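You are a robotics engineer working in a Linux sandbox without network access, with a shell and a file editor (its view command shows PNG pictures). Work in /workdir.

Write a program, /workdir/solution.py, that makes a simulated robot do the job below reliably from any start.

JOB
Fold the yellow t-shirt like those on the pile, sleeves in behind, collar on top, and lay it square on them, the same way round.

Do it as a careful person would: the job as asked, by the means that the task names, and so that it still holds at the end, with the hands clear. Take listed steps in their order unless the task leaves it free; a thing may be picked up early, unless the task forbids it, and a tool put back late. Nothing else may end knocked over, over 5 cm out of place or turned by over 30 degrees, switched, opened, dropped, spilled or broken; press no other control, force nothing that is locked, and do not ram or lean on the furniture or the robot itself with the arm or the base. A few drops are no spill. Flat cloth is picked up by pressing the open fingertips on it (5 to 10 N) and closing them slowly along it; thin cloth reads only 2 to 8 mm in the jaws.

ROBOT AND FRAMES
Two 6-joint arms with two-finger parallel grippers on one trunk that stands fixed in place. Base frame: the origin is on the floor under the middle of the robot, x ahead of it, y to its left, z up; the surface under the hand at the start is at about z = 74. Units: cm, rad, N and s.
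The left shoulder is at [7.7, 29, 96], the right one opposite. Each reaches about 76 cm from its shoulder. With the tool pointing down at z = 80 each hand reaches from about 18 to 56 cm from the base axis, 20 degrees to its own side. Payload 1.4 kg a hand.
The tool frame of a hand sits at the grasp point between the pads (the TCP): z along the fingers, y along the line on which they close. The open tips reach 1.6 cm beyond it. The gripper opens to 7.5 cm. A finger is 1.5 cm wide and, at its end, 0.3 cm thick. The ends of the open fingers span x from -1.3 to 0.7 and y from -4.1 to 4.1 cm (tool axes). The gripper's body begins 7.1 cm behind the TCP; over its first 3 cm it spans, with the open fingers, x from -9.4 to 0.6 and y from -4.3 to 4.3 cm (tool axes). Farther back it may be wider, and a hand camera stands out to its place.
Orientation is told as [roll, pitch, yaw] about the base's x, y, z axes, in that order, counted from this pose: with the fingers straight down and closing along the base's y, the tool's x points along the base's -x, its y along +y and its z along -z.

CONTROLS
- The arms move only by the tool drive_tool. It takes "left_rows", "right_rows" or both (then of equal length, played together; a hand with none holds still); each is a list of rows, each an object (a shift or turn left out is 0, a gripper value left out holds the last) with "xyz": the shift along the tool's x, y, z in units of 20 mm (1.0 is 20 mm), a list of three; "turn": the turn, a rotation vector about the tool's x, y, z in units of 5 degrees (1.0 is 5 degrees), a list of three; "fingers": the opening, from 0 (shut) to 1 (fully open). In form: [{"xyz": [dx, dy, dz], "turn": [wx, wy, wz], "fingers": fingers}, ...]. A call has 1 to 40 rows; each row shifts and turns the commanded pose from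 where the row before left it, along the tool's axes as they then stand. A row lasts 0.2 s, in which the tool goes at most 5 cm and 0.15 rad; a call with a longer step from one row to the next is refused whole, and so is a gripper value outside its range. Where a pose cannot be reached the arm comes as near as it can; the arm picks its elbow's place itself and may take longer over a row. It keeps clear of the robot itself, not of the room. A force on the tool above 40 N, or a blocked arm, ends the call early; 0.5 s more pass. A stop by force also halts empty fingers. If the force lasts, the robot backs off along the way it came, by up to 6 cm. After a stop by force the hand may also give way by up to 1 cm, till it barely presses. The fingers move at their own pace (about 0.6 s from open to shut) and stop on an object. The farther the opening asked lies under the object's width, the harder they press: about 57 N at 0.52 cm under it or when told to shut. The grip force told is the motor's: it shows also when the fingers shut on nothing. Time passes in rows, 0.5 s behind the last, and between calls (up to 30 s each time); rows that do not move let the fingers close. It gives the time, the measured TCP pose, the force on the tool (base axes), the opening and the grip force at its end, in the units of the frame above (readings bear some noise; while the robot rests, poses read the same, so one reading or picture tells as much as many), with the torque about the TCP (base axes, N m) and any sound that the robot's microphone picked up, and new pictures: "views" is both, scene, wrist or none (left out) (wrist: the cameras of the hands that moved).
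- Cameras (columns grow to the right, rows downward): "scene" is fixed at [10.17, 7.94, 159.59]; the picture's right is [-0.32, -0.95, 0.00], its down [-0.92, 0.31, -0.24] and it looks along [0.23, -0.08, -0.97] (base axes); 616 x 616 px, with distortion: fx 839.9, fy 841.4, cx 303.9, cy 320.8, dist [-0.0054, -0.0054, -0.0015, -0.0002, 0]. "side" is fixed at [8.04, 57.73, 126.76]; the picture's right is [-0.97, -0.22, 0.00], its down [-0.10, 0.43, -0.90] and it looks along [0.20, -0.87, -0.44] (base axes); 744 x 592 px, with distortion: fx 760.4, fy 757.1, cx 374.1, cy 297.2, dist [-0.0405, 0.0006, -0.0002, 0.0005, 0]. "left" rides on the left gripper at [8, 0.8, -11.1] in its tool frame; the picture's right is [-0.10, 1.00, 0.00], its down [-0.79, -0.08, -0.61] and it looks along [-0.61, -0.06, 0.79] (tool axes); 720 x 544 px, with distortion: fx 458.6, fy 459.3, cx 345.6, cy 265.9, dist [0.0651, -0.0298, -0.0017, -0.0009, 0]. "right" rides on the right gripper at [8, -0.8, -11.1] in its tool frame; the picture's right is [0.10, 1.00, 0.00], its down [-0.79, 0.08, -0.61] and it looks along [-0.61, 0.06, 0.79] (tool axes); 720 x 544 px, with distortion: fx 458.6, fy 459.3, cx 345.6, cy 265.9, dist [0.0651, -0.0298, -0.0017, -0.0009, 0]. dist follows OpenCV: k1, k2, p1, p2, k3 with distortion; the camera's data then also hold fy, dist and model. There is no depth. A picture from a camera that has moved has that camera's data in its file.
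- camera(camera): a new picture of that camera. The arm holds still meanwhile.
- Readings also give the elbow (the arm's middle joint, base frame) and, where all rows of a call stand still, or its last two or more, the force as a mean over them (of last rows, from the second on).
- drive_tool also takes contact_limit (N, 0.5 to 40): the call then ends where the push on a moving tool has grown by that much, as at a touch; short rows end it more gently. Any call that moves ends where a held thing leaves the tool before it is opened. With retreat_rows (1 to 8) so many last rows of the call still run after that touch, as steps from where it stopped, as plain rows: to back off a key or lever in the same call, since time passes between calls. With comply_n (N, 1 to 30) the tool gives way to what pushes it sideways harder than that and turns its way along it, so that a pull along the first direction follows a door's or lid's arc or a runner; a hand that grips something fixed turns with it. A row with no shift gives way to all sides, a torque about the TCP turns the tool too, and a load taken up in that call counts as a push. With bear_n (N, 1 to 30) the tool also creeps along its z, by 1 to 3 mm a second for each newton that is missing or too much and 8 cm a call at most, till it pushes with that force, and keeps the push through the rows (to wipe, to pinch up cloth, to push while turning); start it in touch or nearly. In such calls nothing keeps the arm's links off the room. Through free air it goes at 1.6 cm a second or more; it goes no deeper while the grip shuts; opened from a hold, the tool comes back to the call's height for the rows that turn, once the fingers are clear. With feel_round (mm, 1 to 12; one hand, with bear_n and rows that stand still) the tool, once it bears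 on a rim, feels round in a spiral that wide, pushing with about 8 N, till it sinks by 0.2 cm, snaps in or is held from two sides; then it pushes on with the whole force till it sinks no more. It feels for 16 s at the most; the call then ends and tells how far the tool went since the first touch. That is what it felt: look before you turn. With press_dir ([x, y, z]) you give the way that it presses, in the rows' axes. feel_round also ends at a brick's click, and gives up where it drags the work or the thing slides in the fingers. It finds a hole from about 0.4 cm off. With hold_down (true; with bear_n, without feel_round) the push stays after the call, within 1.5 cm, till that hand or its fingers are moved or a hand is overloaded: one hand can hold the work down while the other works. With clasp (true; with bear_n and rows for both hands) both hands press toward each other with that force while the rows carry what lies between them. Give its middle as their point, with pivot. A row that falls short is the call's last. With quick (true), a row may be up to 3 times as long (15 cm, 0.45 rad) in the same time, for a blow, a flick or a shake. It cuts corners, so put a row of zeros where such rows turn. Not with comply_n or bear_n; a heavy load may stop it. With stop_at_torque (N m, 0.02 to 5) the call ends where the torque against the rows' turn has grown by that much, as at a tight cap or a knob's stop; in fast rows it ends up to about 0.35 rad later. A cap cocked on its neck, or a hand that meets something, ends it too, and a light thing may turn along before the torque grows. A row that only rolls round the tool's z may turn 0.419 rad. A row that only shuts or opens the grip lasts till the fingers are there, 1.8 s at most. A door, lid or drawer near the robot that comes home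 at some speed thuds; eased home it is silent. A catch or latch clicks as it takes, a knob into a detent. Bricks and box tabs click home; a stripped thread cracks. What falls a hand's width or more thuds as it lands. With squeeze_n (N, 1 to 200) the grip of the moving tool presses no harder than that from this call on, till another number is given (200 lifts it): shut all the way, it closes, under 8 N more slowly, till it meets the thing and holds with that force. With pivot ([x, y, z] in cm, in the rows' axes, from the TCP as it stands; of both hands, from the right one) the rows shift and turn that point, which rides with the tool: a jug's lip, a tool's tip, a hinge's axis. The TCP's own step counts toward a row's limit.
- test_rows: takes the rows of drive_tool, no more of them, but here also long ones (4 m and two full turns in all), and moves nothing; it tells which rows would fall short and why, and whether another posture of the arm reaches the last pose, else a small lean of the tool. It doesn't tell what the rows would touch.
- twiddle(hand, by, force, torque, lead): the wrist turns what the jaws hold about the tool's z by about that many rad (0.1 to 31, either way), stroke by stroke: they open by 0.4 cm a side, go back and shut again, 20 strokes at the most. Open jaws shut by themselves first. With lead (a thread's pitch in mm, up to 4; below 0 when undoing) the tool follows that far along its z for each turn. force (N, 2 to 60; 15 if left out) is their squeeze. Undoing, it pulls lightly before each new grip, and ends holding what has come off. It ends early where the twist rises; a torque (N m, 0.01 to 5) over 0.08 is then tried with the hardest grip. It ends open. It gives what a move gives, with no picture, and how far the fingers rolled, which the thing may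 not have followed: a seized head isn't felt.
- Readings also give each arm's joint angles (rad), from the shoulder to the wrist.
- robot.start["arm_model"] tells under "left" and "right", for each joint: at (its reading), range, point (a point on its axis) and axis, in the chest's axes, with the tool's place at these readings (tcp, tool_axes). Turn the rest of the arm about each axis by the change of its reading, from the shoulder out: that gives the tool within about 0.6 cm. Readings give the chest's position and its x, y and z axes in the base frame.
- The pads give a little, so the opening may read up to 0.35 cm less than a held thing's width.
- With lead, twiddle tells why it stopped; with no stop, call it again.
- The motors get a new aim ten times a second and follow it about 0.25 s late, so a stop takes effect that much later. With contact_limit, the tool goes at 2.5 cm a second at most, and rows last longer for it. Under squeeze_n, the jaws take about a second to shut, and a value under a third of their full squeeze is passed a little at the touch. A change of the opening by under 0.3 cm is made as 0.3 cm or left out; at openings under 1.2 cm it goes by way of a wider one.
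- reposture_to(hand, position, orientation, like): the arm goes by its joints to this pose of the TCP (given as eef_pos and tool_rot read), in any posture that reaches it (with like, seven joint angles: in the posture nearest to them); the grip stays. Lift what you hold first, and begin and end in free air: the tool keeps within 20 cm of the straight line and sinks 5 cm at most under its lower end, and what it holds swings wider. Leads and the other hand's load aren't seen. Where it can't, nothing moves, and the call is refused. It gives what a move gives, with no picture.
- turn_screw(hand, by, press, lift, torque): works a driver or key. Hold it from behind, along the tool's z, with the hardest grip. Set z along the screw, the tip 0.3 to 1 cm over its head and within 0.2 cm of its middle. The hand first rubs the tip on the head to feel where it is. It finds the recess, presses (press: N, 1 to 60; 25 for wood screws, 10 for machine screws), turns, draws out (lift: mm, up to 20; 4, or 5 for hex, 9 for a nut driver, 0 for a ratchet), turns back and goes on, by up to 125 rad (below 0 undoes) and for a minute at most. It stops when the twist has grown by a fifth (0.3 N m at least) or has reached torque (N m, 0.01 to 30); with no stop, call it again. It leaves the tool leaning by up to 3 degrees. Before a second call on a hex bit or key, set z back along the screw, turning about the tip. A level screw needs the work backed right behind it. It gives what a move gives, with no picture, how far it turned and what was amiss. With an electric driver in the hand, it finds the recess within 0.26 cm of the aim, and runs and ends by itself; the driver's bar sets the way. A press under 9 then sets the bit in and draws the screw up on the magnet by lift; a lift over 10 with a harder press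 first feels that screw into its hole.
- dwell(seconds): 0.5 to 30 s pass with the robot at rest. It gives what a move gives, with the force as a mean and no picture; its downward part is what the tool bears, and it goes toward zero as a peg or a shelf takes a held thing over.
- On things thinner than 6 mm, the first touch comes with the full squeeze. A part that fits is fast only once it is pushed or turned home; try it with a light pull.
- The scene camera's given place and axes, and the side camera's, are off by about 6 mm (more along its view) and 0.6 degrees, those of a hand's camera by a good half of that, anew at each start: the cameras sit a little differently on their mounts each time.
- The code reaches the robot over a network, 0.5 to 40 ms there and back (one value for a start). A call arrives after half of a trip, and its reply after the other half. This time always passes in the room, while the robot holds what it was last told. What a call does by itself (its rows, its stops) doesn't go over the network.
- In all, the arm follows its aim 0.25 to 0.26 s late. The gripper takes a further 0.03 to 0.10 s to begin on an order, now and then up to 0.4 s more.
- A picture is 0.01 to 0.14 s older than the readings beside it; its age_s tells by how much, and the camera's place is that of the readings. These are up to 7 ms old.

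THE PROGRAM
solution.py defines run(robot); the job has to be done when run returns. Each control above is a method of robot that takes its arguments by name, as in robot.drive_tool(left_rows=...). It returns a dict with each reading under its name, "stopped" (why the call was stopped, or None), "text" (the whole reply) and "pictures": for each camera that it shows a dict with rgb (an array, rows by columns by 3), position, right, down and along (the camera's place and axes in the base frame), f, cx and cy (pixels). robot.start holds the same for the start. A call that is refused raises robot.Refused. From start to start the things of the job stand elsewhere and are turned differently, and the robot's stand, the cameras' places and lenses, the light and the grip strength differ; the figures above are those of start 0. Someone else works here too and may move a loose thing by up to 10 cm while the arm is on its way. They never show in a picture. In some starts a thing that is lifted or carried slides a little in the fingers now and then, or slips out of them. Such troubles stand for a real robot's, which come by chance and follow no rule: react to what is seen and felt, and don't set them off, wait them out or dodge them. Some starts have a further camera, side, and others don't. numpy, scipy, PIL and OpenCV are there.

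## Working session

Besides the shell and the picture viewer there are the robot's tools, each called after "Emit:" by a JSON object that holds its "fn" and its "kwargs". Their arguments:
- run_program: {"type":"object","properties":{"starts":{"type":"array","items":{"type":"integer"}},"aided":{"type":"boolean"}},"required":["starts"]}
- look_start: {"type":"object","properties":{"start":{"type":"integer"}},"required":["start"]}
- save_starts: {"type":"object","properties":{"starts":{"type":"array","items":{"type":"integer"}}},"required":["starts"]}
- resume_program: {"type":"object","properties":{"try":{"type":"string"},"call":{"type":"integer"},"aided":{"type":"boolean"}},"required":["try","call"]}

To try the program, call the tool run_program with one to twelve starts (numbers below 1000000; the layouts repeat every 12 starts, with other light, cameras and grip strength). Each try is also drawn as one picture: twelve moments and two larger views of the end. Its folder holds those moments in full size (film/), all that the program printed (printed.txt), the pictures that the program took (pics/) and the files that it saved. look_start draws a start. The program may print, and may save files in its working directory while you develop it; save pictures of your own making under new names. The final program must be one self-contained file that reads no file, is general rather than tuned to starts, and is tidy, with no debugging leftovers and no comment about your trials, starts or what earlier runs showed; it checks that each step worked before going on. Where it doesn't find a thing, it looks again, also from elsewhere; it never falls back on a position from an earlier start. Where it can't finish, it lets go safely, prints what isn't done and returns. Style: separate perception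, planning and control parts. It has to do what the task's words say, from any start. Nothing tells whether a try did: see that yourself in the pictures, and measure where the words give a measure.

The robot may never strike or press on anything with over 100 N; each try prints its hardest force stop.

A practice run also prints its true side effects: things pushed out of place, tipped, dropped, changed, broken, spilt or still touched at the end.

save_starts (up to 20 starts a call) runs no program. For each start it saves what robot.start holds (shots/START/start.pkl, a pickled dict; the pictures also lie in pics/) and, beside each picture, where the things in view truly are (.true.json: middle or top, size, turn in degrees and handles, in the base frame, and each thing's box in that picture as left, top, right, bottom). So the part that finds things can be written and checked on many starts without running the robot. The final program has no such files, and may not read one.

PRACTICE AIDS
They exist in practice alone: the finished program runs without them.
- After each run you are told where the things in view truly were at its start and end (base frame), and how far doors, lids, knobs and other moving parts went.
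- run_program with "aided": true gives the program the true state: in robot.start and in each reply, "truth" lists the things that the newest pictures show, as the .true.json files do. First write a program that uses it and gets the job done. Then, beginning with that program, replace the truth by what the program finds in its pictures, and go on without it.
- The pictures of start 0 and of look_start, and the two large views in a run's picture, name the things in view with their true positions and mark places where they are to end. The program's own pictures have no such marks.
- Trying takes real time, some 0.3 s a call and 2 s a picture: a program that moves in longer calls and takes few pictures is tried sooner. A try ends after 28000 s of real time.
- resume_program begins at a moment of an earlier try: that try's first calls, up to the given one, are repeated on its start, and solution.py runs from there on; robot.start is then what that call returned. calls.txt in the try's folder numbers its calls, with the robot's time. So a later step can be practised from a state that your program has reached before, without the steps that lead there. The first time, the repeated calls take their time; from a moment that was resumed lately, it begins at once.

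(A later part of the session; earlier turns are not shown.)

```bash
cd /workdir && cat src/c1_scene.py src/c2_shirt.py src/d_motion.py
```

```text
# ======================================================================================
# Perception: the table and what lies on it
# ======================================================================================

class Room:
    """Where the table is bare, and how high the arms have to keep over each place."""

    GRID = Grid((-10, -90), (110, 90), 1.0)
    THINGS, WALL = 9.0, 70.0

    def __init__(self):
        self.seen = np.zeros((2,) + self.GRID.shape, bool)      # as bare table, as shirt
        self.pile = None
        self.margin = self.heights = None

    def add(self, view):
        classes = view.from_above(self.GRID, 0.0)[0]
        steep = unit(view.position - above(self.GRID.points(), 0.0))[..., 2] > 0.4
        self.seen |= [ndimage.binary_opening(classes == kind) & steep for kind in (TABLE, YELLOW)]

    def update(self):
        points = self.GRID.points()
        free = largest_part(self.seen.any(0))
        table = self.GRID.hull(points[free & self.seen[0]])
        free = ndimage.binary_closing(free, iterations=2) & table
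        home = length(np.abs(points) - [6, 30]) < 32
        things = self.GRID.grow(table, -2.0) & ~free
        heights = np.where(self.GRID.hull(points[table | home]), self.THINGS * things, self.WALL)
        if self.pile is not None:
            heights[self.GRID.fill(self.pile.corners(2.5))] = self.pile.height + 1.0
            free &= ~self.GRID.fill(self.pile.corners(1.0))
        self.heights = TABLE_Z + ndimage.maximum_filter(heights, 5)
        self.margin = self.GRID.depth(free)

    def height(self, points):
        return self.GRID.read(self.heights, points)

    def clearance(self, points):
        """How far inside the bare table points lie."""
        return self.GRID.read(self.margin, points)

    def off_pile(self, points):
        """The distance of points from the pile; negative within it."""
        if self.pile is None:
            return np.full(points.shape[:-1], np.inf)
        beside = np.abs(self.pile.to_local(points)) - self.pile.size / 2
        return box_distance(np.concatenate([beside, points[..., 2:] - TABLE_Z - self.pile.height - 1.0], -1))


class TopView:
    """A shirt as seen from straight above, pieced together from views."""

    def __init__(self, grid, height, colour=YELLOW):
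        self.grid, self.height, self.colour = grid, height, colour
        self.classes = np.zeros(grid.shape, np.uint8)
        self.pattern = np.zeros(grid.shape, np.float32)
        self.colours = np.zeros(grid.shape + (3,), np.uint8)  # DEV

    def add(self, view):
        """Fills in what is not yet known."""
        classes, shade = view.from_above(self.grid, self.height)
        hidden = self.grid.grow(self.grid.grow(classes <= UNKNOWN, -0.45), 0.9)
        cloth = (classes == self.colour).astype(np.float32)
        cells = 0.8 / self.grid.step
        level = cv2.GaussianBlur(shade * cloth, (0, 0), cells) / (cv2.GaussianBlur(cloth, (0, 0), cells) + 1e-4)
        new = ~self.known & ~hidden
        self.classes[new] = classes[new]
        self.pattern[new] = (np.tanh(8 * (shade - level)) * cloth)[new]
        self.colours[new] = cv2.remap(view.rgb, view.project(above(self.grid.points(), self.height)).astype(np.float32), None, cv2.INTER_LINEAR)[new]  # DEV
        return self

    @property
    def known(self):
        return self.classes != NOTHING

    def shirt_mask(self):
        """The shirt with its print."""
        cloth, blue = largest_part(ndimage.binary_opening(self.classes == self.colour, iterations=2)), self.classes == BLUE
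        if cloth.any():
            printed = ndimage.binary_propagation(self.grid.grow(cloth, 0.3) & blue, mask=blue)
            cloth |= printed & self.grid.hull(self.grid.outline(cloth))
        return ndimage.binary_fill_holes(self.grid.grow(self.grid.grow(cloth, 0.3), -0.3) | cloth)

    def blind_spots(self):
        """Places where the shirt runs on out of sight, the widest gap first."""
        cloth = self.shirt_mask()
        labels, count = ndimage.label(self.grid.grow(cloth, 0.8) & ~cloth & ~self.known)
        parts = sorted((np.argwhere(labels == label + 1) for label in range(count)), key=len, reverse=True)
        return [self.grid.place(part[length(part - part.mean(0)).argmin()])
                for part in parts if len(part) * self.grid.step ** 2 > 1.0]

    def finish(self):
        """Measures the shirt, once all views are in."""
        self.cloth = self.shirt_mask()
        if self.grid.area(self.cloth) < 60:
            raise Trouble("the shirt is not in sight")
        self.area, self.depth = self.grid.area(self.cloth), self.grid.depth(self.cloth)
        self.outline = self.grid.outline(self.cloth)
        self.edge = resample(self.outline, 130)
        self.points = self.grid.place(np.argwhere(self.cloth))
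        self.centre = self.points.mean(0)
        printed = np.argwhere((self.depth > 0.4) & (self.classes == BLUE))
        self.print_at = self.grid.place(printed.mean(0)) if len(printed) * self.grid.step ** 2 > 3 else None
        return self

    def marks(self):
        """Layers by which views are matched: the cloth's edge and the pattern on it."""
        cloth, known = (self.classes == self.colour).astype(np.float32), self.known.astype(np.float32)
        cells = 0.8 / self.grid.step
        edge = cloth - cv2.GaussianBlur(cloth, (0, 0), cells) / (cv2.GaussianBlur(known, (0, 0), cells) + 1e-4)
        return np.dstack([edge * known, 0.3 * self.pattern])

    def offset(self, view, centre, radius, reach):
        """The shift that lays the view on this one about centre, and how well they then agree (0 to 1)."""
        step = self.grid.step
        rim, half = int(reach / step), int(radius / step)
        first = np.round(self.grid.cells(centre)).astype(int) - half
        other = TopView(Grid(self.grid.place(first), self.grid.place(first + 2 * half), step), self.height, self.colour).add(view)
        pad = half + rim
        window = tuple(slice(low + pad - rim, low + pad + 2 * half + rim) for low in first)
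        layers = np.pad(np.dstack([self.marks(), self.known]), ((pad, pad), (pad, pad), (0, 0)))[window]
        marks, known, other_marks = layers[..., :2], layers[..., 2], other.marks()

        def slide(wide, narrow):
            return cv2.matchTemplate(np.ascontiguousarray(wide, np.float32), narrow.astype(np.float32), cv2.TM_CCORR)

        energy = slide((marks ** 2).sum(-1), other.known) + slide(known, (other_marks ** 2).sum(-1))
        agreement = 2 * slide(marks, other_marks) / (energy + 0.3 / step ** 2)
        shifts = (np.moveaxis(np.indices(agreement.shape), 0, -1) - rim) * step
        best = np.unravel_index((agreement - 0.1 * (length(shifts) / reach) ** 2).argmax(), agreement.shape)
        return shifts[best], float(agreement[best])


# ======================================================================================
# Perception: how the shirt lies
# ======================================================================================

def resample(polygon, count):
    closed = np.vstack([polygon, polygon[:1]])
    along = np.r_[0, np.cumsum(length(np.diff(closed, axis=0)))]
    steps = np.linspace(0, along[-1], count, endpoint=False)
    return np.stack([np.interp(steps, along, coordinate) for coordinate in closed.T], -1)


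class Shirt:
    """The flat t-shirt, from its middle: so far toward the collar, so far to the side."""

    HEM, ARMPIT, CUFF, SHOULDER, COLLAR = np.array([(-19, 14.1), (2, 14.1), (7.5, 22.4), (14.4, 12.9), (18.7, 5.1)])
    HALF = np.array([HEM, ARMPIT, (0.6, 17.5), CUFF, SHOULDER, (17.6, 6.0), COLLAR, (17.7, 2.0)])
    OUTLINE = np.vstack([HALF, HALF[::-1] * [1, -1]])
    CHEST = np.array([8.0, 0.0])       # where the print is
    NECK = np.array([17.7, 0.0])
    GRID = Grid.around((0, 0), 65, 0.25)
    DEPTH = GRID.depth(GRID.fill(OUTLINE))
    EDGE = resample(OUTLINE, 110)

    @staticmethod
    def near_sleeve(points):
        return (points[:, 0] > -5) & (np.abs(points[:, 1]) > 10)


@dataclass
class Layout(Frame):
    """The shirt's pose on the table, and its folds in their order.

    A fold is a line in the shirt's frame: the heading of its normal, and its distance from the shirt's middle."""
    folds: np.ndarray
    misfit: float = 0.0
    face: int = 1            # of the part before the folds: 1 up, -1 down

    @staticmethod
    def beyond(fold, points):
        return points @ direction(fold[0]) - fold[1]

    def place(self, points):
        """Where points of the shirt lie on the table."""
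        for fold in self.folds:
            points = points - 2 * np.maximum(self.beyond(fold, points), 0)[..., None] * direction(fold[0])
        return self.to_table(points)

    def depth(self, points):
        """How far inside the folded shirt's outline points on the table lie."""
        def inside(local, folds):
            if not len(folds):
                return Shirt.GRID.sample(Shirt.DEPTH, local)
            beyond = self.beyond(folds[-1], local)
            mirrored = local - 2 * beyond[..., None] * direction(folds[-1][0])
            return np.minimum(np.maximum(inside(local, folds[:-1]), inside(mirrored, folds[:-1])), -beyond)
        return inside(self.to_local(points), self.folds)

    def exposed(self, point):
        """Whether that point of the shirt is clear of the parts that a fold brings over or under it."""
        depths = [Shirt.GRID.sample(Shirt.DEPTH, point - 2 * self.beyond(fold, point) * direction(fold[0]))
                  for fold in self.folds if abs(self.beyond(fold, point)) > 4]
        return all(depth < -1 for depth in depths)

    def fitted(self, top, sleeves=True):
        """The nearest layout that matches the outline in a top view; the sleeves may be left out of account."""
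        def layout(values):
            return Layout(values[:2], values[2], values[3:].reshape(-1, 2))

        def misses(values):
            trial = layout(values)
            return np.r_[trial.depth(seen), np.minimum(top.grid.sample(top.depth, trial.place(own)), 0)]

        seen, own = top.edge, Shirt.EDGE
        if not sleeves:
            seen, own = seen[~Shirt.near_sleeve(self.to_local(seen))], own[~Shirt.near_sleeve(own)]
        first = np.r_[self.origin, self.turn, np.ravel(self.folds)]
        scale = np.r_[1, 1, 0.05, np.tile([0.05, 1], len(self.folds))]
        result = optimize.least_squares(misses, first, x_scale=scale, loss="soft_l1", f_scale=0.7, max_nfev=25)
        found = layout(result.x)
        found.misfit = math.sqrt(2 * result.cost / len(seen))
        turned_over = sum(self.beyond(fold, Shirt.CHEST) > 0 for fold in found.folds)
        found.face = (1 if top.print_at is not None else -1) * (-1) ** turned_over
        return found


@dataclass
class Yoke(Frame):
    """The pose of the shirt's upper part, where collar and shoulders lie open and form a piece of the outline."""
    misfit: float = 0.0
    face: int = 1            # 1 up, -1 down

    BAND = Grid((13.0, -11.25), (21.0, 12.0), 0.75).points().reshape(-1, 2)
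    BAND = BAND[np.abs(Shirt.GRID.sample(Shirt.DEPTH, BAND)) < 1.2]
    DEPTH = Shirt.GRID.sample(Shirt.DEPTH, BAND)
    WEIGHT = np.where(np.abs(BAND[:, 1]) < 8, 1.0, 0.5)

    def place(self, points):
        return self.to_table(points)

    def exposed(self, point):
        return True

    @classmethod
    def misses(cls, top, frame):
        seen = np.clip(top.grid.sample(top.depth, frame.to_table(cls.BAND)), -2.5, 2.5)
        return (seen - cls.DEPTH) * cls.WEIGHT

    @classmethod
    def best(cls, top):
        def frame(values):
            return Frame(values[:2] - Shirt.NECK[0] * direction(values[2]), values[2])

        necks = resample(top.outline, 220)
        turns = heading(np.roll(necks, -11, 0) - np.roll(necks, 11, 0)) - np.pi / 2
        origins = necks - Shirt.NECK[0] * direction(turns)
        rough = np.abs(cls.misses(top, Frame(origins[:, None], turns[:, None]))).mean(-1)
        if top.print_at is not None:
            rough += 0.1 * np.maximum(length(origins + Shirt.CHEST[0] * direction(turns) - top.print_at) - 3, 0)
        yokes = []
        for pick in rough.argsort()[:8]:
            fit = optimize.least_squares(lambda values: cls.misses(top, frame(values)), np.r_[necks[pick], turns[pick]],
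                                         x_scale=(1, 1, 0.1), loss="soft_l1", f_scale=0.3, max_nfev=20)
            yoke = cls(frame(fit.x).origin, fit.x[2], math.sqrt(2 * fit.cost / len(cls.BAND)), -1)
            if top.print_at is not None:
                yoke.face = 1
                yoke.misfit += 0.1 * max(0.0, length(yoke.to_table(Shirt.CHEST) - top.print_at) - 3.5)
            yokes.append(yoke)
        return min(yokes, key=lambda yoke: yoke.misfit)


class Recogniser:
    """Explains the shirt's outline as that of a shirt that lies flat or is folded over once."""

    PATCH = Grid((-33, -33), (33, 33), 1.0)
    TURNS = np.radians(np.arange(0, 360, 10))

    def __init__(self):
        self.folds = [np.zeros((0, 2))] + [np.array([[angle, offset]]) for offset in (1.5, 5, 8.5, 12, 15.5)
                                           for angle in np.radians(np.arange(0, 360, 15))]
        points, self.centres, shapes = self.PATCH.points().reshape(-1, 2), [], []
        for folds in self.folds:
            layout = Layout(np.zeros(2), 0.0, folds)
            self.centres.append(points[layout.depth(points) > 0].mean(0))
            shapes.append(layout.depth(points + self.centres[-1]) > 0)
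        self.shapes = np.array(shapes, np.float32)

    def recognise(self, top):
        """The shirt's layout and its yoke; None for what cannot be made out. A small bundle has to fit the better."""
        layout, yoke = self.layout(top) if top.area > 670 else None, Yoke.best(top)
        log("  SEEN", layout and (show(layout), layout.face), show(yoke), round(yoke.misfit, 2), yoke.face)  # DEV
        if layout and layout.misfit > (1.15 if top.area > 900 else 0.75):
            layout = None
        agreed = layout and length(layout.place(Shirt.NECK) - yoke.place(Shirt.NECK)) < 2.5
        limit = 0.3 if agreed else 0.19 if yoke.face < 0 else 0.28 if top.area > 520 else 0.23
        return layout, yoke if yoke.misfit < limit else None

    def layout(self, top):
        points = self.PATCH.points().reshape(-1, 2)
        frames = [np.array([direction(turn), left_of(direction(turn))]) for turn in self.TURNS]
        seen = np.array([top.grid.read(top.cloth, top.centre + points @ frame) for frame in frames], np.float32)
        common = seen @ self.shapes.T
        overlap = common / (seen.sum(1)[:, None] + self.shapes.sum(1) - common)
        picks = [np.unravel_index(index, overlap.shape) for index in (-overlap).argsort(None)[:14]]
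        picks.append((overlap[:, 0].argmax(), 0))
        layouts = [Layout(top.centre - self.centres[j] @ frames[i], self.TURNS[i], self.folds[j]).fitted(top)
                   for i, j in picks]
        return min(layouts, key=lambda layout: layout.misfit + 0.1 * len(layout.folds) + self.stray_print(layout, top))

    @staticmethod
    def stray_print(layout, top):
        """A penalty where the print shows far from the chest."""
        if top.print_at is None:
            return 0.0
        return 0.1 * max(0.0, length(layout.place(Shirt.CHEST) - top.print_at) - 5)


# ======================================================================================
# Planning: arm motions
# ======================================================================================

@dataclass
class Goal:
    """Where the fingertips are to go. The tool's axes are given, or left to the planner."""
    tip: np.ndarray
    axes: np.ndarray = None
    yaw: float = None        # yaw and lean are wished for, where axes is not given
    lean: np.ndarray = None
    fingers: float = None


@dataclass
class Pinch:
    """A hold on the cloth's edge: one finger stands on the cloth at place, the other sweeps the edge toward it."""
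    place: np.ndarray
    outward: np.ndarray
    opening: float = 3.8
    height: float = 0.3
    strictness: float = 10.0     # the cost of closing askew to outward
    twist: float = 0.0           # how far the wrist will have to turn while it holds
    floor: float = 0.0           # the height of what the cloth lies on
    scoop: float = 0.0           # the outer finger is lowered by this tilt, to reach the table beside a stack

    @property
    def middle(self):
        return self.place + self.outward * self.opening / 2


class MotionPlanner:
    """Chooses the tool's orientation along given fingertip paths, clear of joint stops, robot and room."""

    PLINTH = np.array([16.6, 44.0, 88.0])     # front, side and top of the beam that bears the arms
    NODE_SPACING = 6.0
    ROW_TURN = 0.135
    POSTURES = np.radians(np.array([(yaw, out, across) for yaw in range(-105, 106, 15)
                                    for out in range(-36, 101, 8) for across in (-28, -14, 0, 14, 28)], float))

    PINCHES = np.radians(np.array([(side + skew, lean) for side in (-90, 90) for skew in range(-60, 61, 10)
                                   for lean in range(-60, 61, 6)], float))
    CAMERA = np.array([8.0, 0.0, -12.7])      # from the fingertips, in tool axes
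    SIGHT = np.array([-0.37, 0.0, 0.93])      # through the middle of the picture's free half

    def __init__(self, arms, room):
        self.arms, self.room = arms, room
        steps = (self.POSTURES[:, None] - self.POSTURES[None]).astype(np.float32)
        self.change = (steps ** 2).sum(-1)
        self.caution = 0.0       # cm added to the margins, where the robot refuses a path

    def strain(self, hand, joints, spare, reserve):
        """How far (about cm) an arm comes too near its joints' stops and its full reach."""
        gaps = 20 * (self.arms[hand].joint_room(joints) - 0.07), spare - reserve
        return sum(np.maximum(self.caution - gap, 0) for gap in gaps)

    def violation(self, hand, tip, axes, reserve=0.8):
        """How far (about cm) poses go beyond what is safe; 0 where they are fine.

        The robot judges its own limits by the joints as read; the room meets the arm where it truly is."""
        arm, radius = self.arms[hand], ArmModel.RADII[ArmModel.HAND]
        joints, spare = arm.solve(tip - arm.offset, axes)
        balls = arm.balls(joints - arm.errors)[..., ArmModel.HAND, :]
        body = arm.balls(joints)[..., ArmModel.BODY, :] + arm.offset
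        beyond = np.abs(balls) - self.PLINTH
        beyond[..., 0] = balls[..., 0] - self.PLINTH[0]
        plinth = box_distance(beyond) - radius
        column, other_column = (np.hypot(self.arms[each].distance(balls), np.maximum(balls[..., 2] - 108, 0)) - radius
                                for each in (hand, OTHER[hand]))
        pole = length(balls[..., :2]) - radius
        ground = body[..., 2] - ArmModel.RADII[ArmModel.BODY] - self.room.height(body)
        gaps = plinth.min(-1) - 2.0, column.min(-1) - 10.0, other_column.min(-1) - 8.0, pole.min(-1) - 8.0
        return (self.strain(hand, joints - arm.errors, spare, reserve) + np.maximum(2.0 - ground.min(-1), 0)
                + sum(np.maximum(self.caution - gap, 0) for gap in gaps) + np.maximum(1.0 - self.room.off_pile(tip), 0))

    def crowding(self, balls, other_balls):
        """Like violation, for the gap between the arms, for every pair of poses; a wide gap is liked best."""
        radii, gap = ArmModel.RADII + 1.3 * (ArmModel.BALLS[:, 0] < 6), np.inf
        for mine, others in zip(balls, other_balls):
            gaps = cdist(mine.reshape(-1, 3), others.reshape(-1, 3)).reshape(mine.shape[:-1] + (-1, len(radii)))
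            gap = np.minimum(gap, (gaps - radii - radii[:, None, None]).min((-1, -3)) - self.caution)
        return np.maximum(3.5 - gap, 0) + 0.004 * np.clip(9.5 - gap, 0, 6) ** 2

    def balls(self, hand, tip, axes):
        """The arm's balls: first where they truly are, then where the robot takes them to be."""
        arm = self.arms[hand]
        joints = arm.solve(tip - arm.offset, axes)[0]
        return np.array([arm.balls(joints) + arm.offset, arm.balls(joints - arm.errors)])

    def posture_of(self, hand, tip, axes):
        bearing = self.arms[hand].bearing(tip)
        yaw, lean = yaw_and_lean(axes)
        return np.array([wrap(yaw - bearing), lean @ direction(bearing), lean @ left_of(direction(bearing))])

    def axes_of(self, hand, tip, postures):
        bearing = self.arms[hand].bearing(tip)
        out = direction(bearing)
        return tool_axes(bearing + postures[..., 0], postures[..., 1:2] * out + postures[..., 2:3] * left_of(out))

    def viewpoint(self, hand, target, distance, posture, other_pose):
        """A safe pose, near that posture, from which the hand's camera sees target beside the fingers."""
        axes = self.axes_of(hand, target, self.POSTURES)
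        stretch = np.array([0.8, 1.0, 1.25, 1.55])[:, None]
        tips = target - axes @ self.CAMERA - distance * stretch[..., None] * (axes @ self.SIGHT)
        axes = np.broadcast_to(axes, tips.shape + (3,))
        cost = ((self.POSTURES - posture) ** 2 @ [0.4, 1, 1] + 2 * (stretch - 1) ** 2
                + 5 * np.maximum(TABLE_Z + TRAVEL - tips[..., 2], 0)
                + 5 * self.violation(hand, tips, axes)
                + 5 * self.crowding(self.balls(hand, tips, axes), self.balls(OTHER[hand], *other_pose))[..., 0])
        best = np.unravel_index(cost.argmin(), cost.shape)
        return Goal(tips[best], axes[best], fingers=1.0)

    def pinch_postures(self, hand, pinch):
        """Axes with both fingertips level, and how awkward each is."""
        turn, lean = self.PINCHES.T
        yaw = turn + heading(pinch.outward)
        roll = wrap(yaw - self.arms[hand].bearing(pinch.middle))
        cost = (0.04 * roll ** 2 + 0.04 * (roll + pinch.twist) ** 2 + 4 * np.maximum(np.abs(roll + pinch.twist) - 1.8, 0) ** 2
                + lean ** 2 + pinch.strictness * np.cos(turn) ** 2)
        tilt = rotation(np.c_[direction(yaw), 0 * yaw] * pinch.scoop * np.sign(turn)[:, None])
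        return tilt @ tool_axes(yaw, lean[:, None] * direction(yaw)), cost

    def pinch_options(self, hand, pinch):
        """The best axes for a pinch, their cost and their balls."""
        tip = above(pinch.middle, pinch.height)
        axes, cost = self.pinch_postures(hand, pinch)
        balls = self.balls(hand, tip, axes)
        fingers = self.room.off_pile(balls[0, :, ArmModel.FINGERS]) - ArmModel.RADII[ArmModel.FINGERS]
        cost += 5 * (self.violation(hand, tip, axes, reserve=2.0) + np.maximum(1.0 - fingers.min(-1), 0))
        order = cost.argsort()[:80]
        return axes[order], cost[order], balls[:, order]

    def pinch_axes(self, pinches):
        """Tool axes for pinches (hand: Pinch) that are made together, and the cost of that choice."""
        options = {hand: self.pinch_options(hand, pinch) for hand, pinch in pinches.items()}
        if len(options) == 1:
            (hand, (axes, cost, _)), = options.items()
            return {hand: axes[0]}, cost[0]
        (left, left_cost, left_balls), (right, right_cost, right_balls) = (options[hand] for hand in HANDS)
        cost = left_cost[:, None] + right_cost + 5 * self.crowding(left_balls, right_balls)
        i, j = np.unravel_index(cost.argmin(), cost.shape)
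        return {"left": left[i], "right": right[j]}, cost[i, j]

    def orient(self, hand, nodes, other_balls):
        """Axes for each node, by dynamic programming over a grid of postures."""
        options, back, total = [], [], np.zeros(1)
        for i, node in enumerate(nodes):
            if node.axes is None:
                postures = self.POSTURES
                axes = self.axes_of(hand, node.tip, postures)
                cost = postures ** 2 @ [0.05, 0.25, 0.5]
                if node.yaw is not None:
                    cost += 0.8 * wrap(postures[:, 0] + self.arms[hand].bearing(node.tip) - node.yaw) ** 2
                if node.lean is not None:
                    cost += 2.0 * ((axes[:, :2, 2] - unit(node.lean) * math.sin(length(node.lean))) ** 2).sum(-1)
                alone = self.violation(hand, node.tip, axes)
                cost += 5 * alone
                if other_balls is not None:
                    near = alone < alone.min() + 1.0
                    cost[near] += 5 * self.crowding(self.balls(hand, node.tip, axes[near]), other_balls[:, i])[:, 0]
                    cost[~near] += 50
            else:
                postures, axes, cost = self.posture_of(hand, node.tip, node.axes)[None], node.axes[None], 0.0
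            if options:
                before = options[-1][0]
                change = self.change if len(before) == len(postures) > 1 else \
                    ((postures[:, None] - before[None]) ** 2).sum(-1)
                through = 4 * change + total.astype(np.float32)
                back.append(through.argmin(1))
                total = through.min(1) + cost
            options.append((postures, axes))
        picks = [int(total.argmin())]
        for step in reversed(back):
            picks.append(step[picks[-1]])
        return np.array([axes[pick] for (_, axes), pick in zip(options, reversed(picks))])

    def worst(self, paths):
        """The worst violation along both arms' paths (hand: tips, axes), which run in step."""
        crowding = np.diagonal(self.crowding(*(self.balls(hand, *paths[hand]) for hand in HANDS)))
        violation = crowding + sum(self.violation(hand, *paths[hand]) for hand in HANDS)
        easing = violation <= np.minimum.accumulate(violation) + 0.05      # the way out of a tight spot
        return violation[~easing].max(initial=violation[-1])

    def plan(self, poses, goals, speed):
        """Tracks from poses (hand: tip, axes) through goals (hand: list of Goal), both hands in step.

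        A track holds a tip, axes and fingers for each row. Returns the tracks and the worst violation."""
        nodes, ends = {hand: [Goal(*poses[hand])] for hand in goals}, []
        for leg in zip(*goals.values()):
            count = max(length(goal.tip - nodes[hand][-1].tip) for hand, goal in zip(goals, leg))
            count = max(1, math.ceil(count / (self.NODE_SPACING - self.caution)))
            for hand, goal in zip(goals, leg):
                last = nodes[hand][-1]
                steady = last.axes is not None and goal.axes is not None and np.abs(last.axes - goal.axes).max() < 0.1
                nodes[hand] += [Goal(last.tip + (goal.tip - last.tip) * i / count, goal.axes if steady else None,
                                     goal.yaw, goal.lean) for i in range(1, count)] + [goal]
            ends.append(len(nodes[hand]) - 1)

        def still(count):
            return {hand: [np.repeat(part[None], count, 0) for part in poses[hand]] for hand in HANDS if hand not in goals}

        paths = still(ends[-1] + 1)
        for hand in list(goals) * len(goals):
            if hand not in paths or self.worst(paths) > 0.05:
                other = self.balls(OTHER[hand], *paths[OTHER[hand]]) if OTHER[hand] in paths else None
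                paths[hand] = np.array([node.tip for node in nodes[hand]], float), self.orient(hand, nodes[hand], other)
        tracks = self.timed({hand: paths[hand] for hand in goals}, goals, ends, speed)
        rows = {hand: [np.array(part) for part in zip(poses[hand], *(row[:2] for row in track))]
                for hand, track in tracks.items()}
        return tracks, self.worst({**still(len(tracks[hand]) + 1), **rows})

    def timed(self, paths, goals, ends, speed):
        """Cuts paths into rows of at most speed cm, with a row's end at each goal."""
        turns = {hand: rotation_vector(np.swapaxes(axes[:-1], 1, 2) @ axes[1:]) for hand, (_, axes) in paths.items()}
        spans = np.max([np.maximum(length(np.diff(tips, axis=0)) / speed, length(turns[hand]) / self.ROW_TURN)
                        for hand, (tips, _) in paths.items()], 0)
        clock = np.r_[0, np.cumsum(spans + 1e-6)]
        tracks = {hand: [] for hand in paths}
        for leg, (first, last) in enumerate(zip([0] + ends, ends)):
            moments = np.linspace(clock[first], clock[last], math.ceil(clock[last] - clock[first]) + 1)[1:]
            for place in np.interp(moments, clock, np.arange(len(clock))):
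                node = min(int(place), last - 1)
                part = place - node
                for hand, (tips, axes) in paths.items():
                    tracks[hand].append((tips[node] * (1 - part) + tips[node + 1] * part,
                                         axes[node] @ rotation(turns[hand][node] * part), goals[hand][leg].fingers))
        return tracks
```

```bash
cd /workdir && W=200 S=62 C=10 python3 tools/tops.py 080 12 13 14
```

```text
(no output)
```

View /workdir/v/a.jpg

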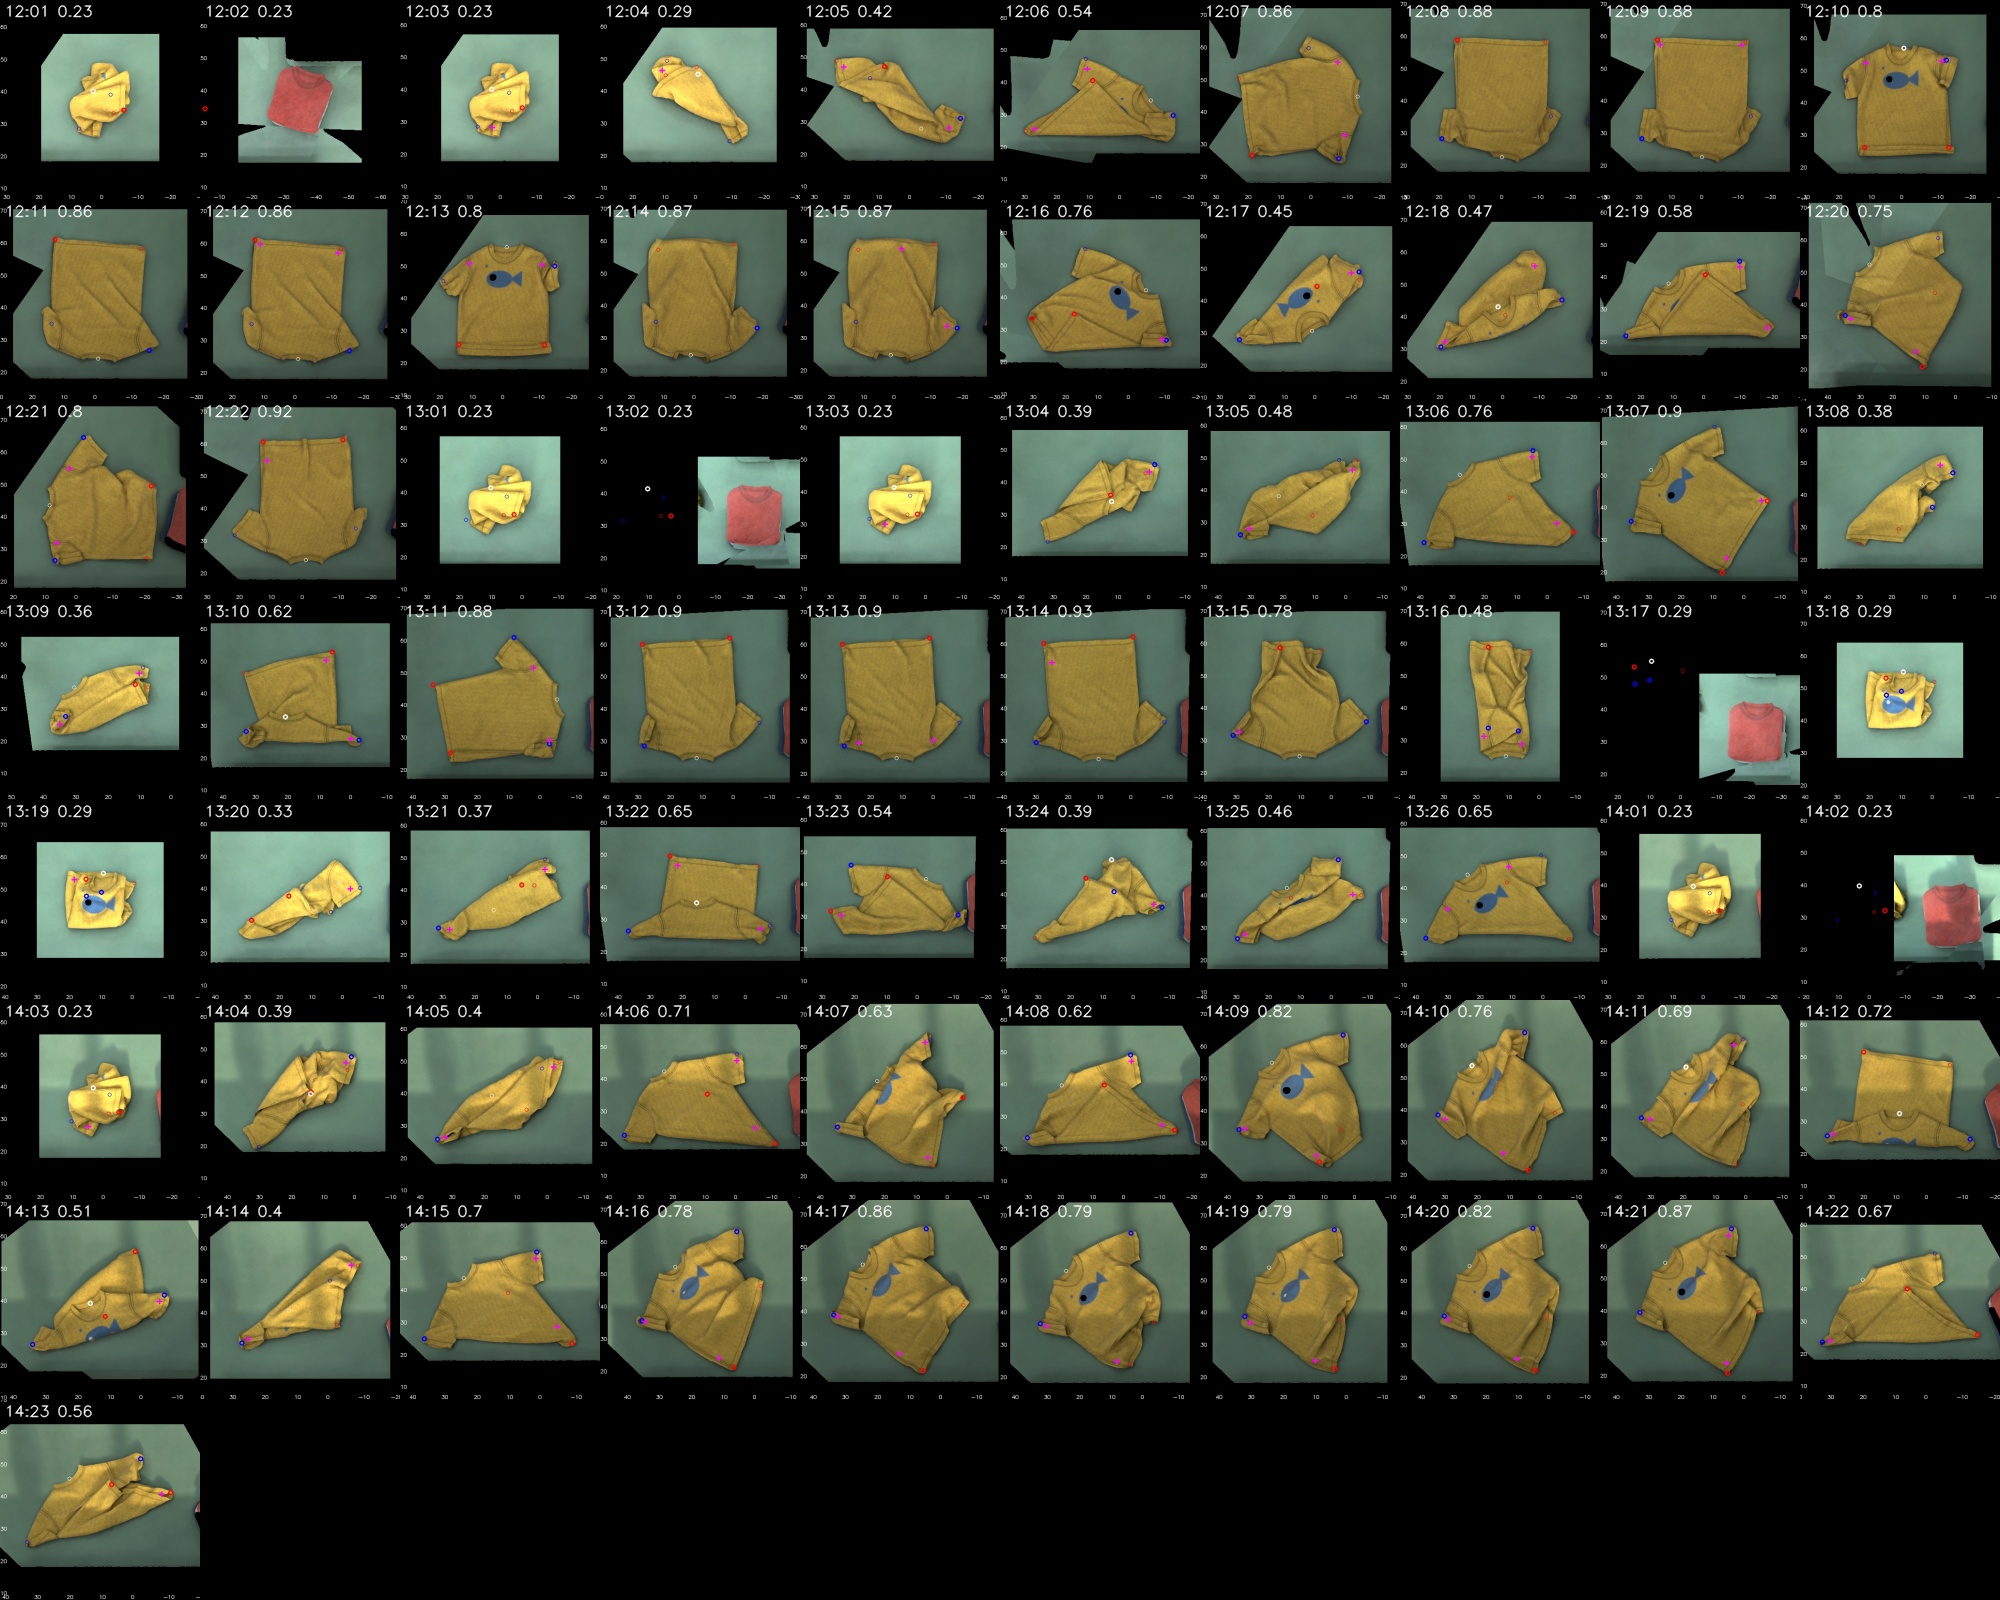

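```bash
cd /workdir && W=200 S=62 C=10 K=2: python3 tools/tops.py 080 15 16 17 19
```

```text
(no output)
```

View /workdir/v/a.jpg

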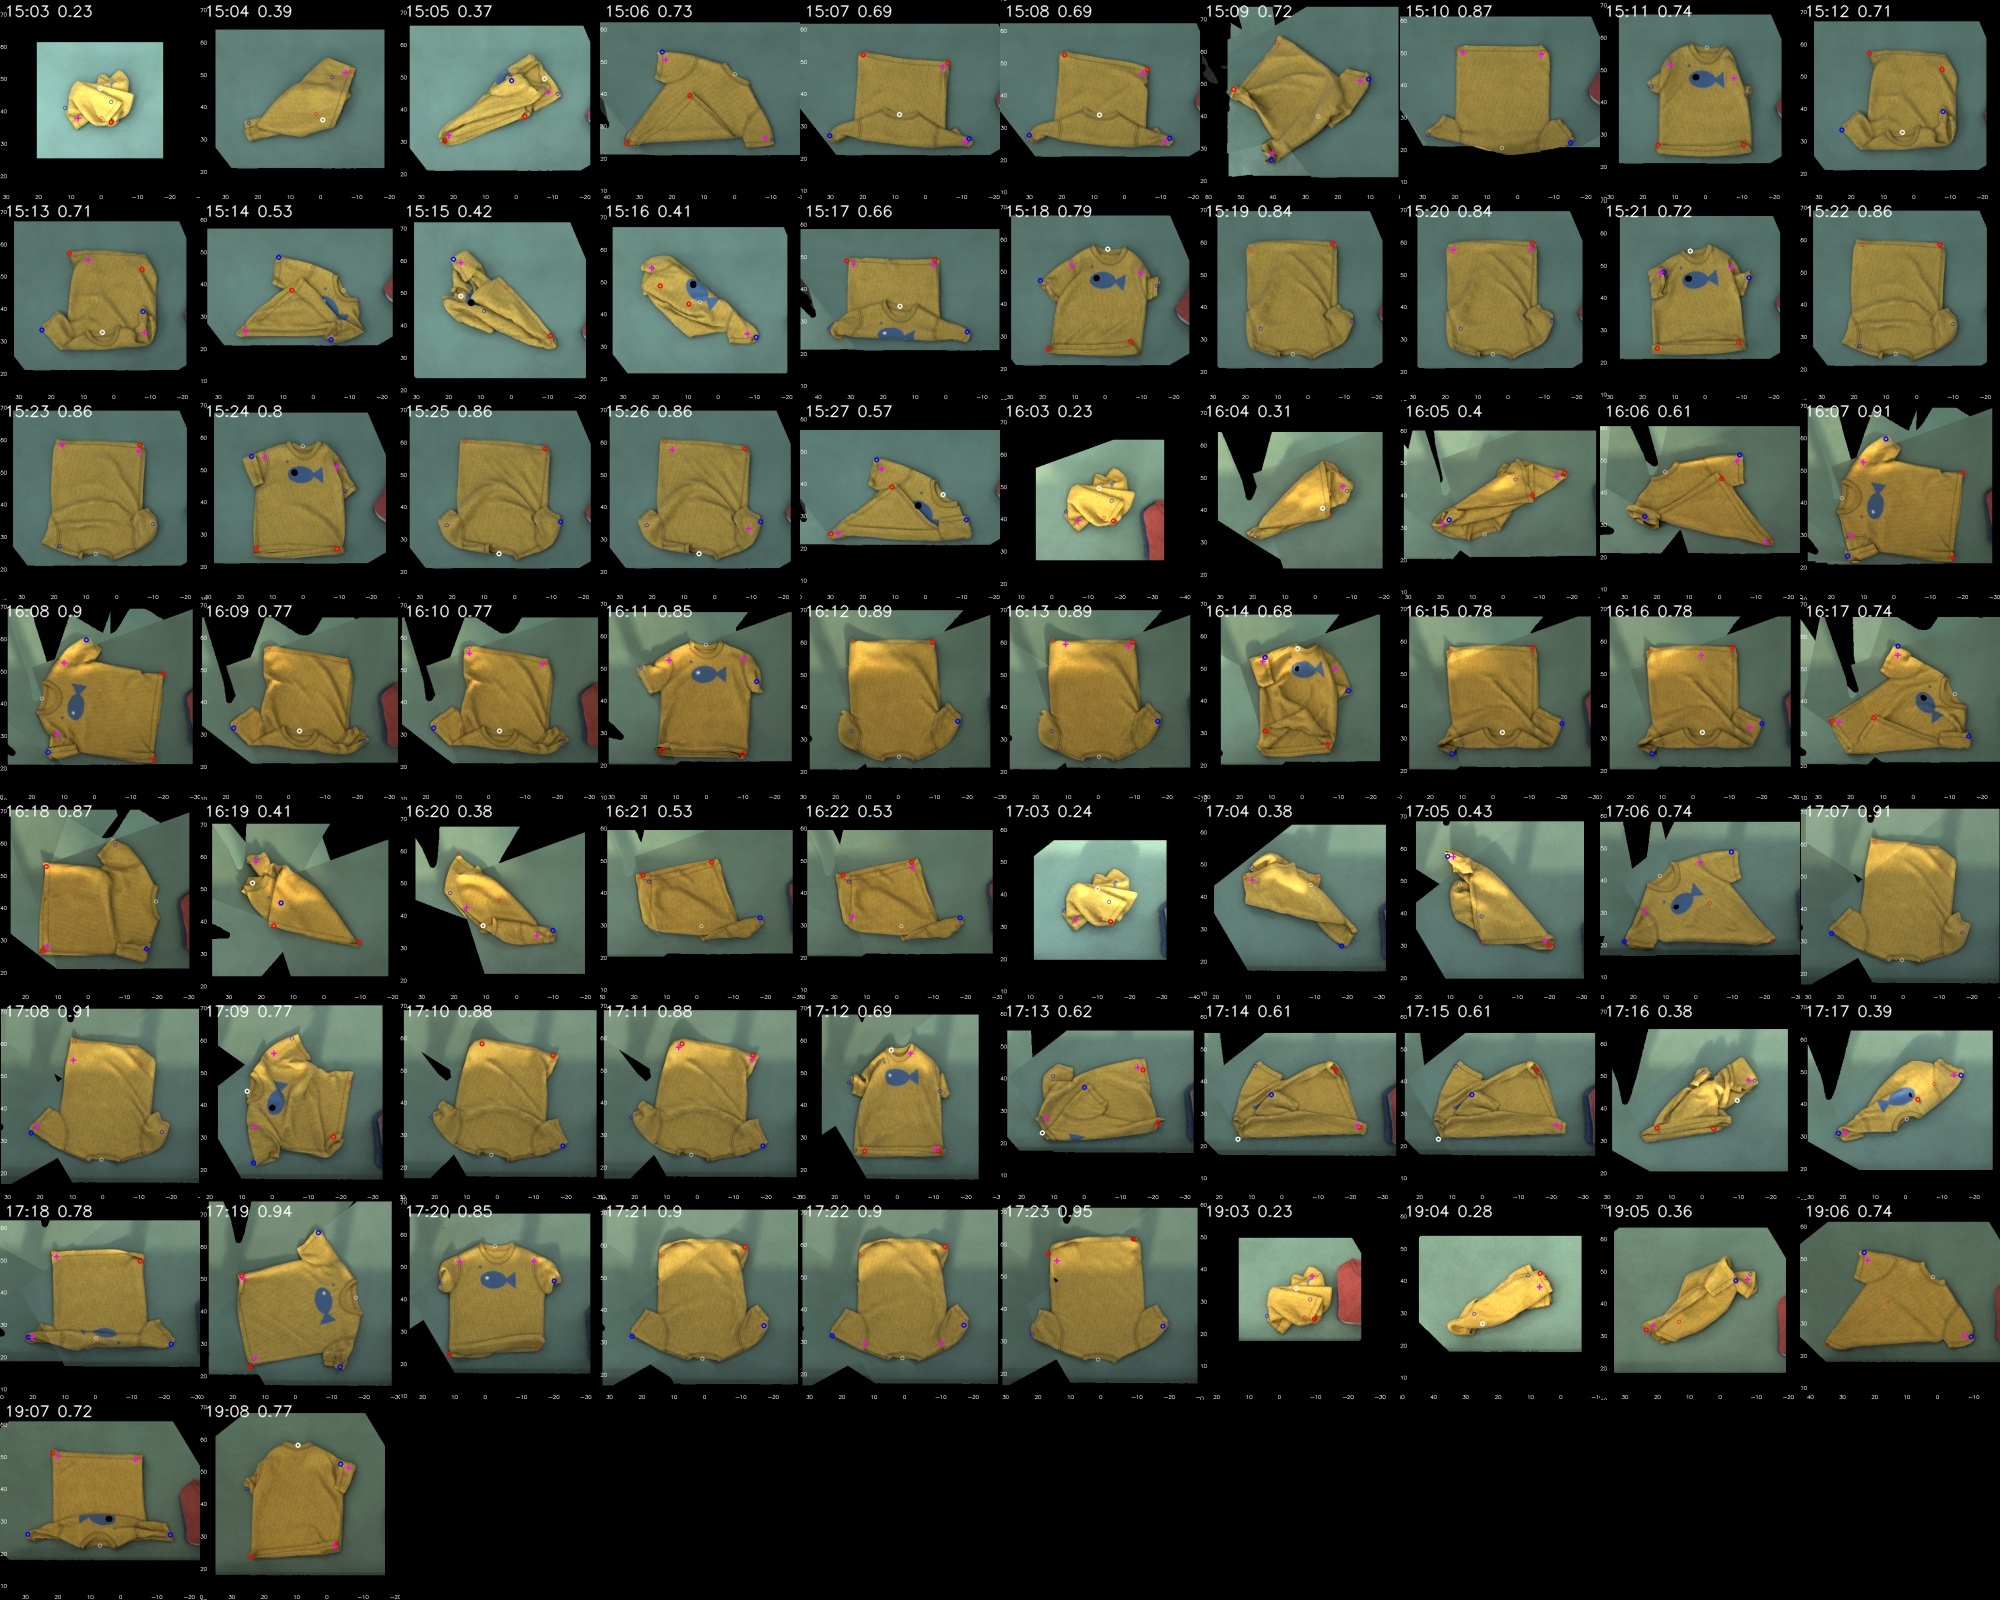

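```bash
cd /workdir && W=200 S=62 C=10 K=2:24 python3 tools/tops.py 080 18 20 21 
```

```text
(no output)
```

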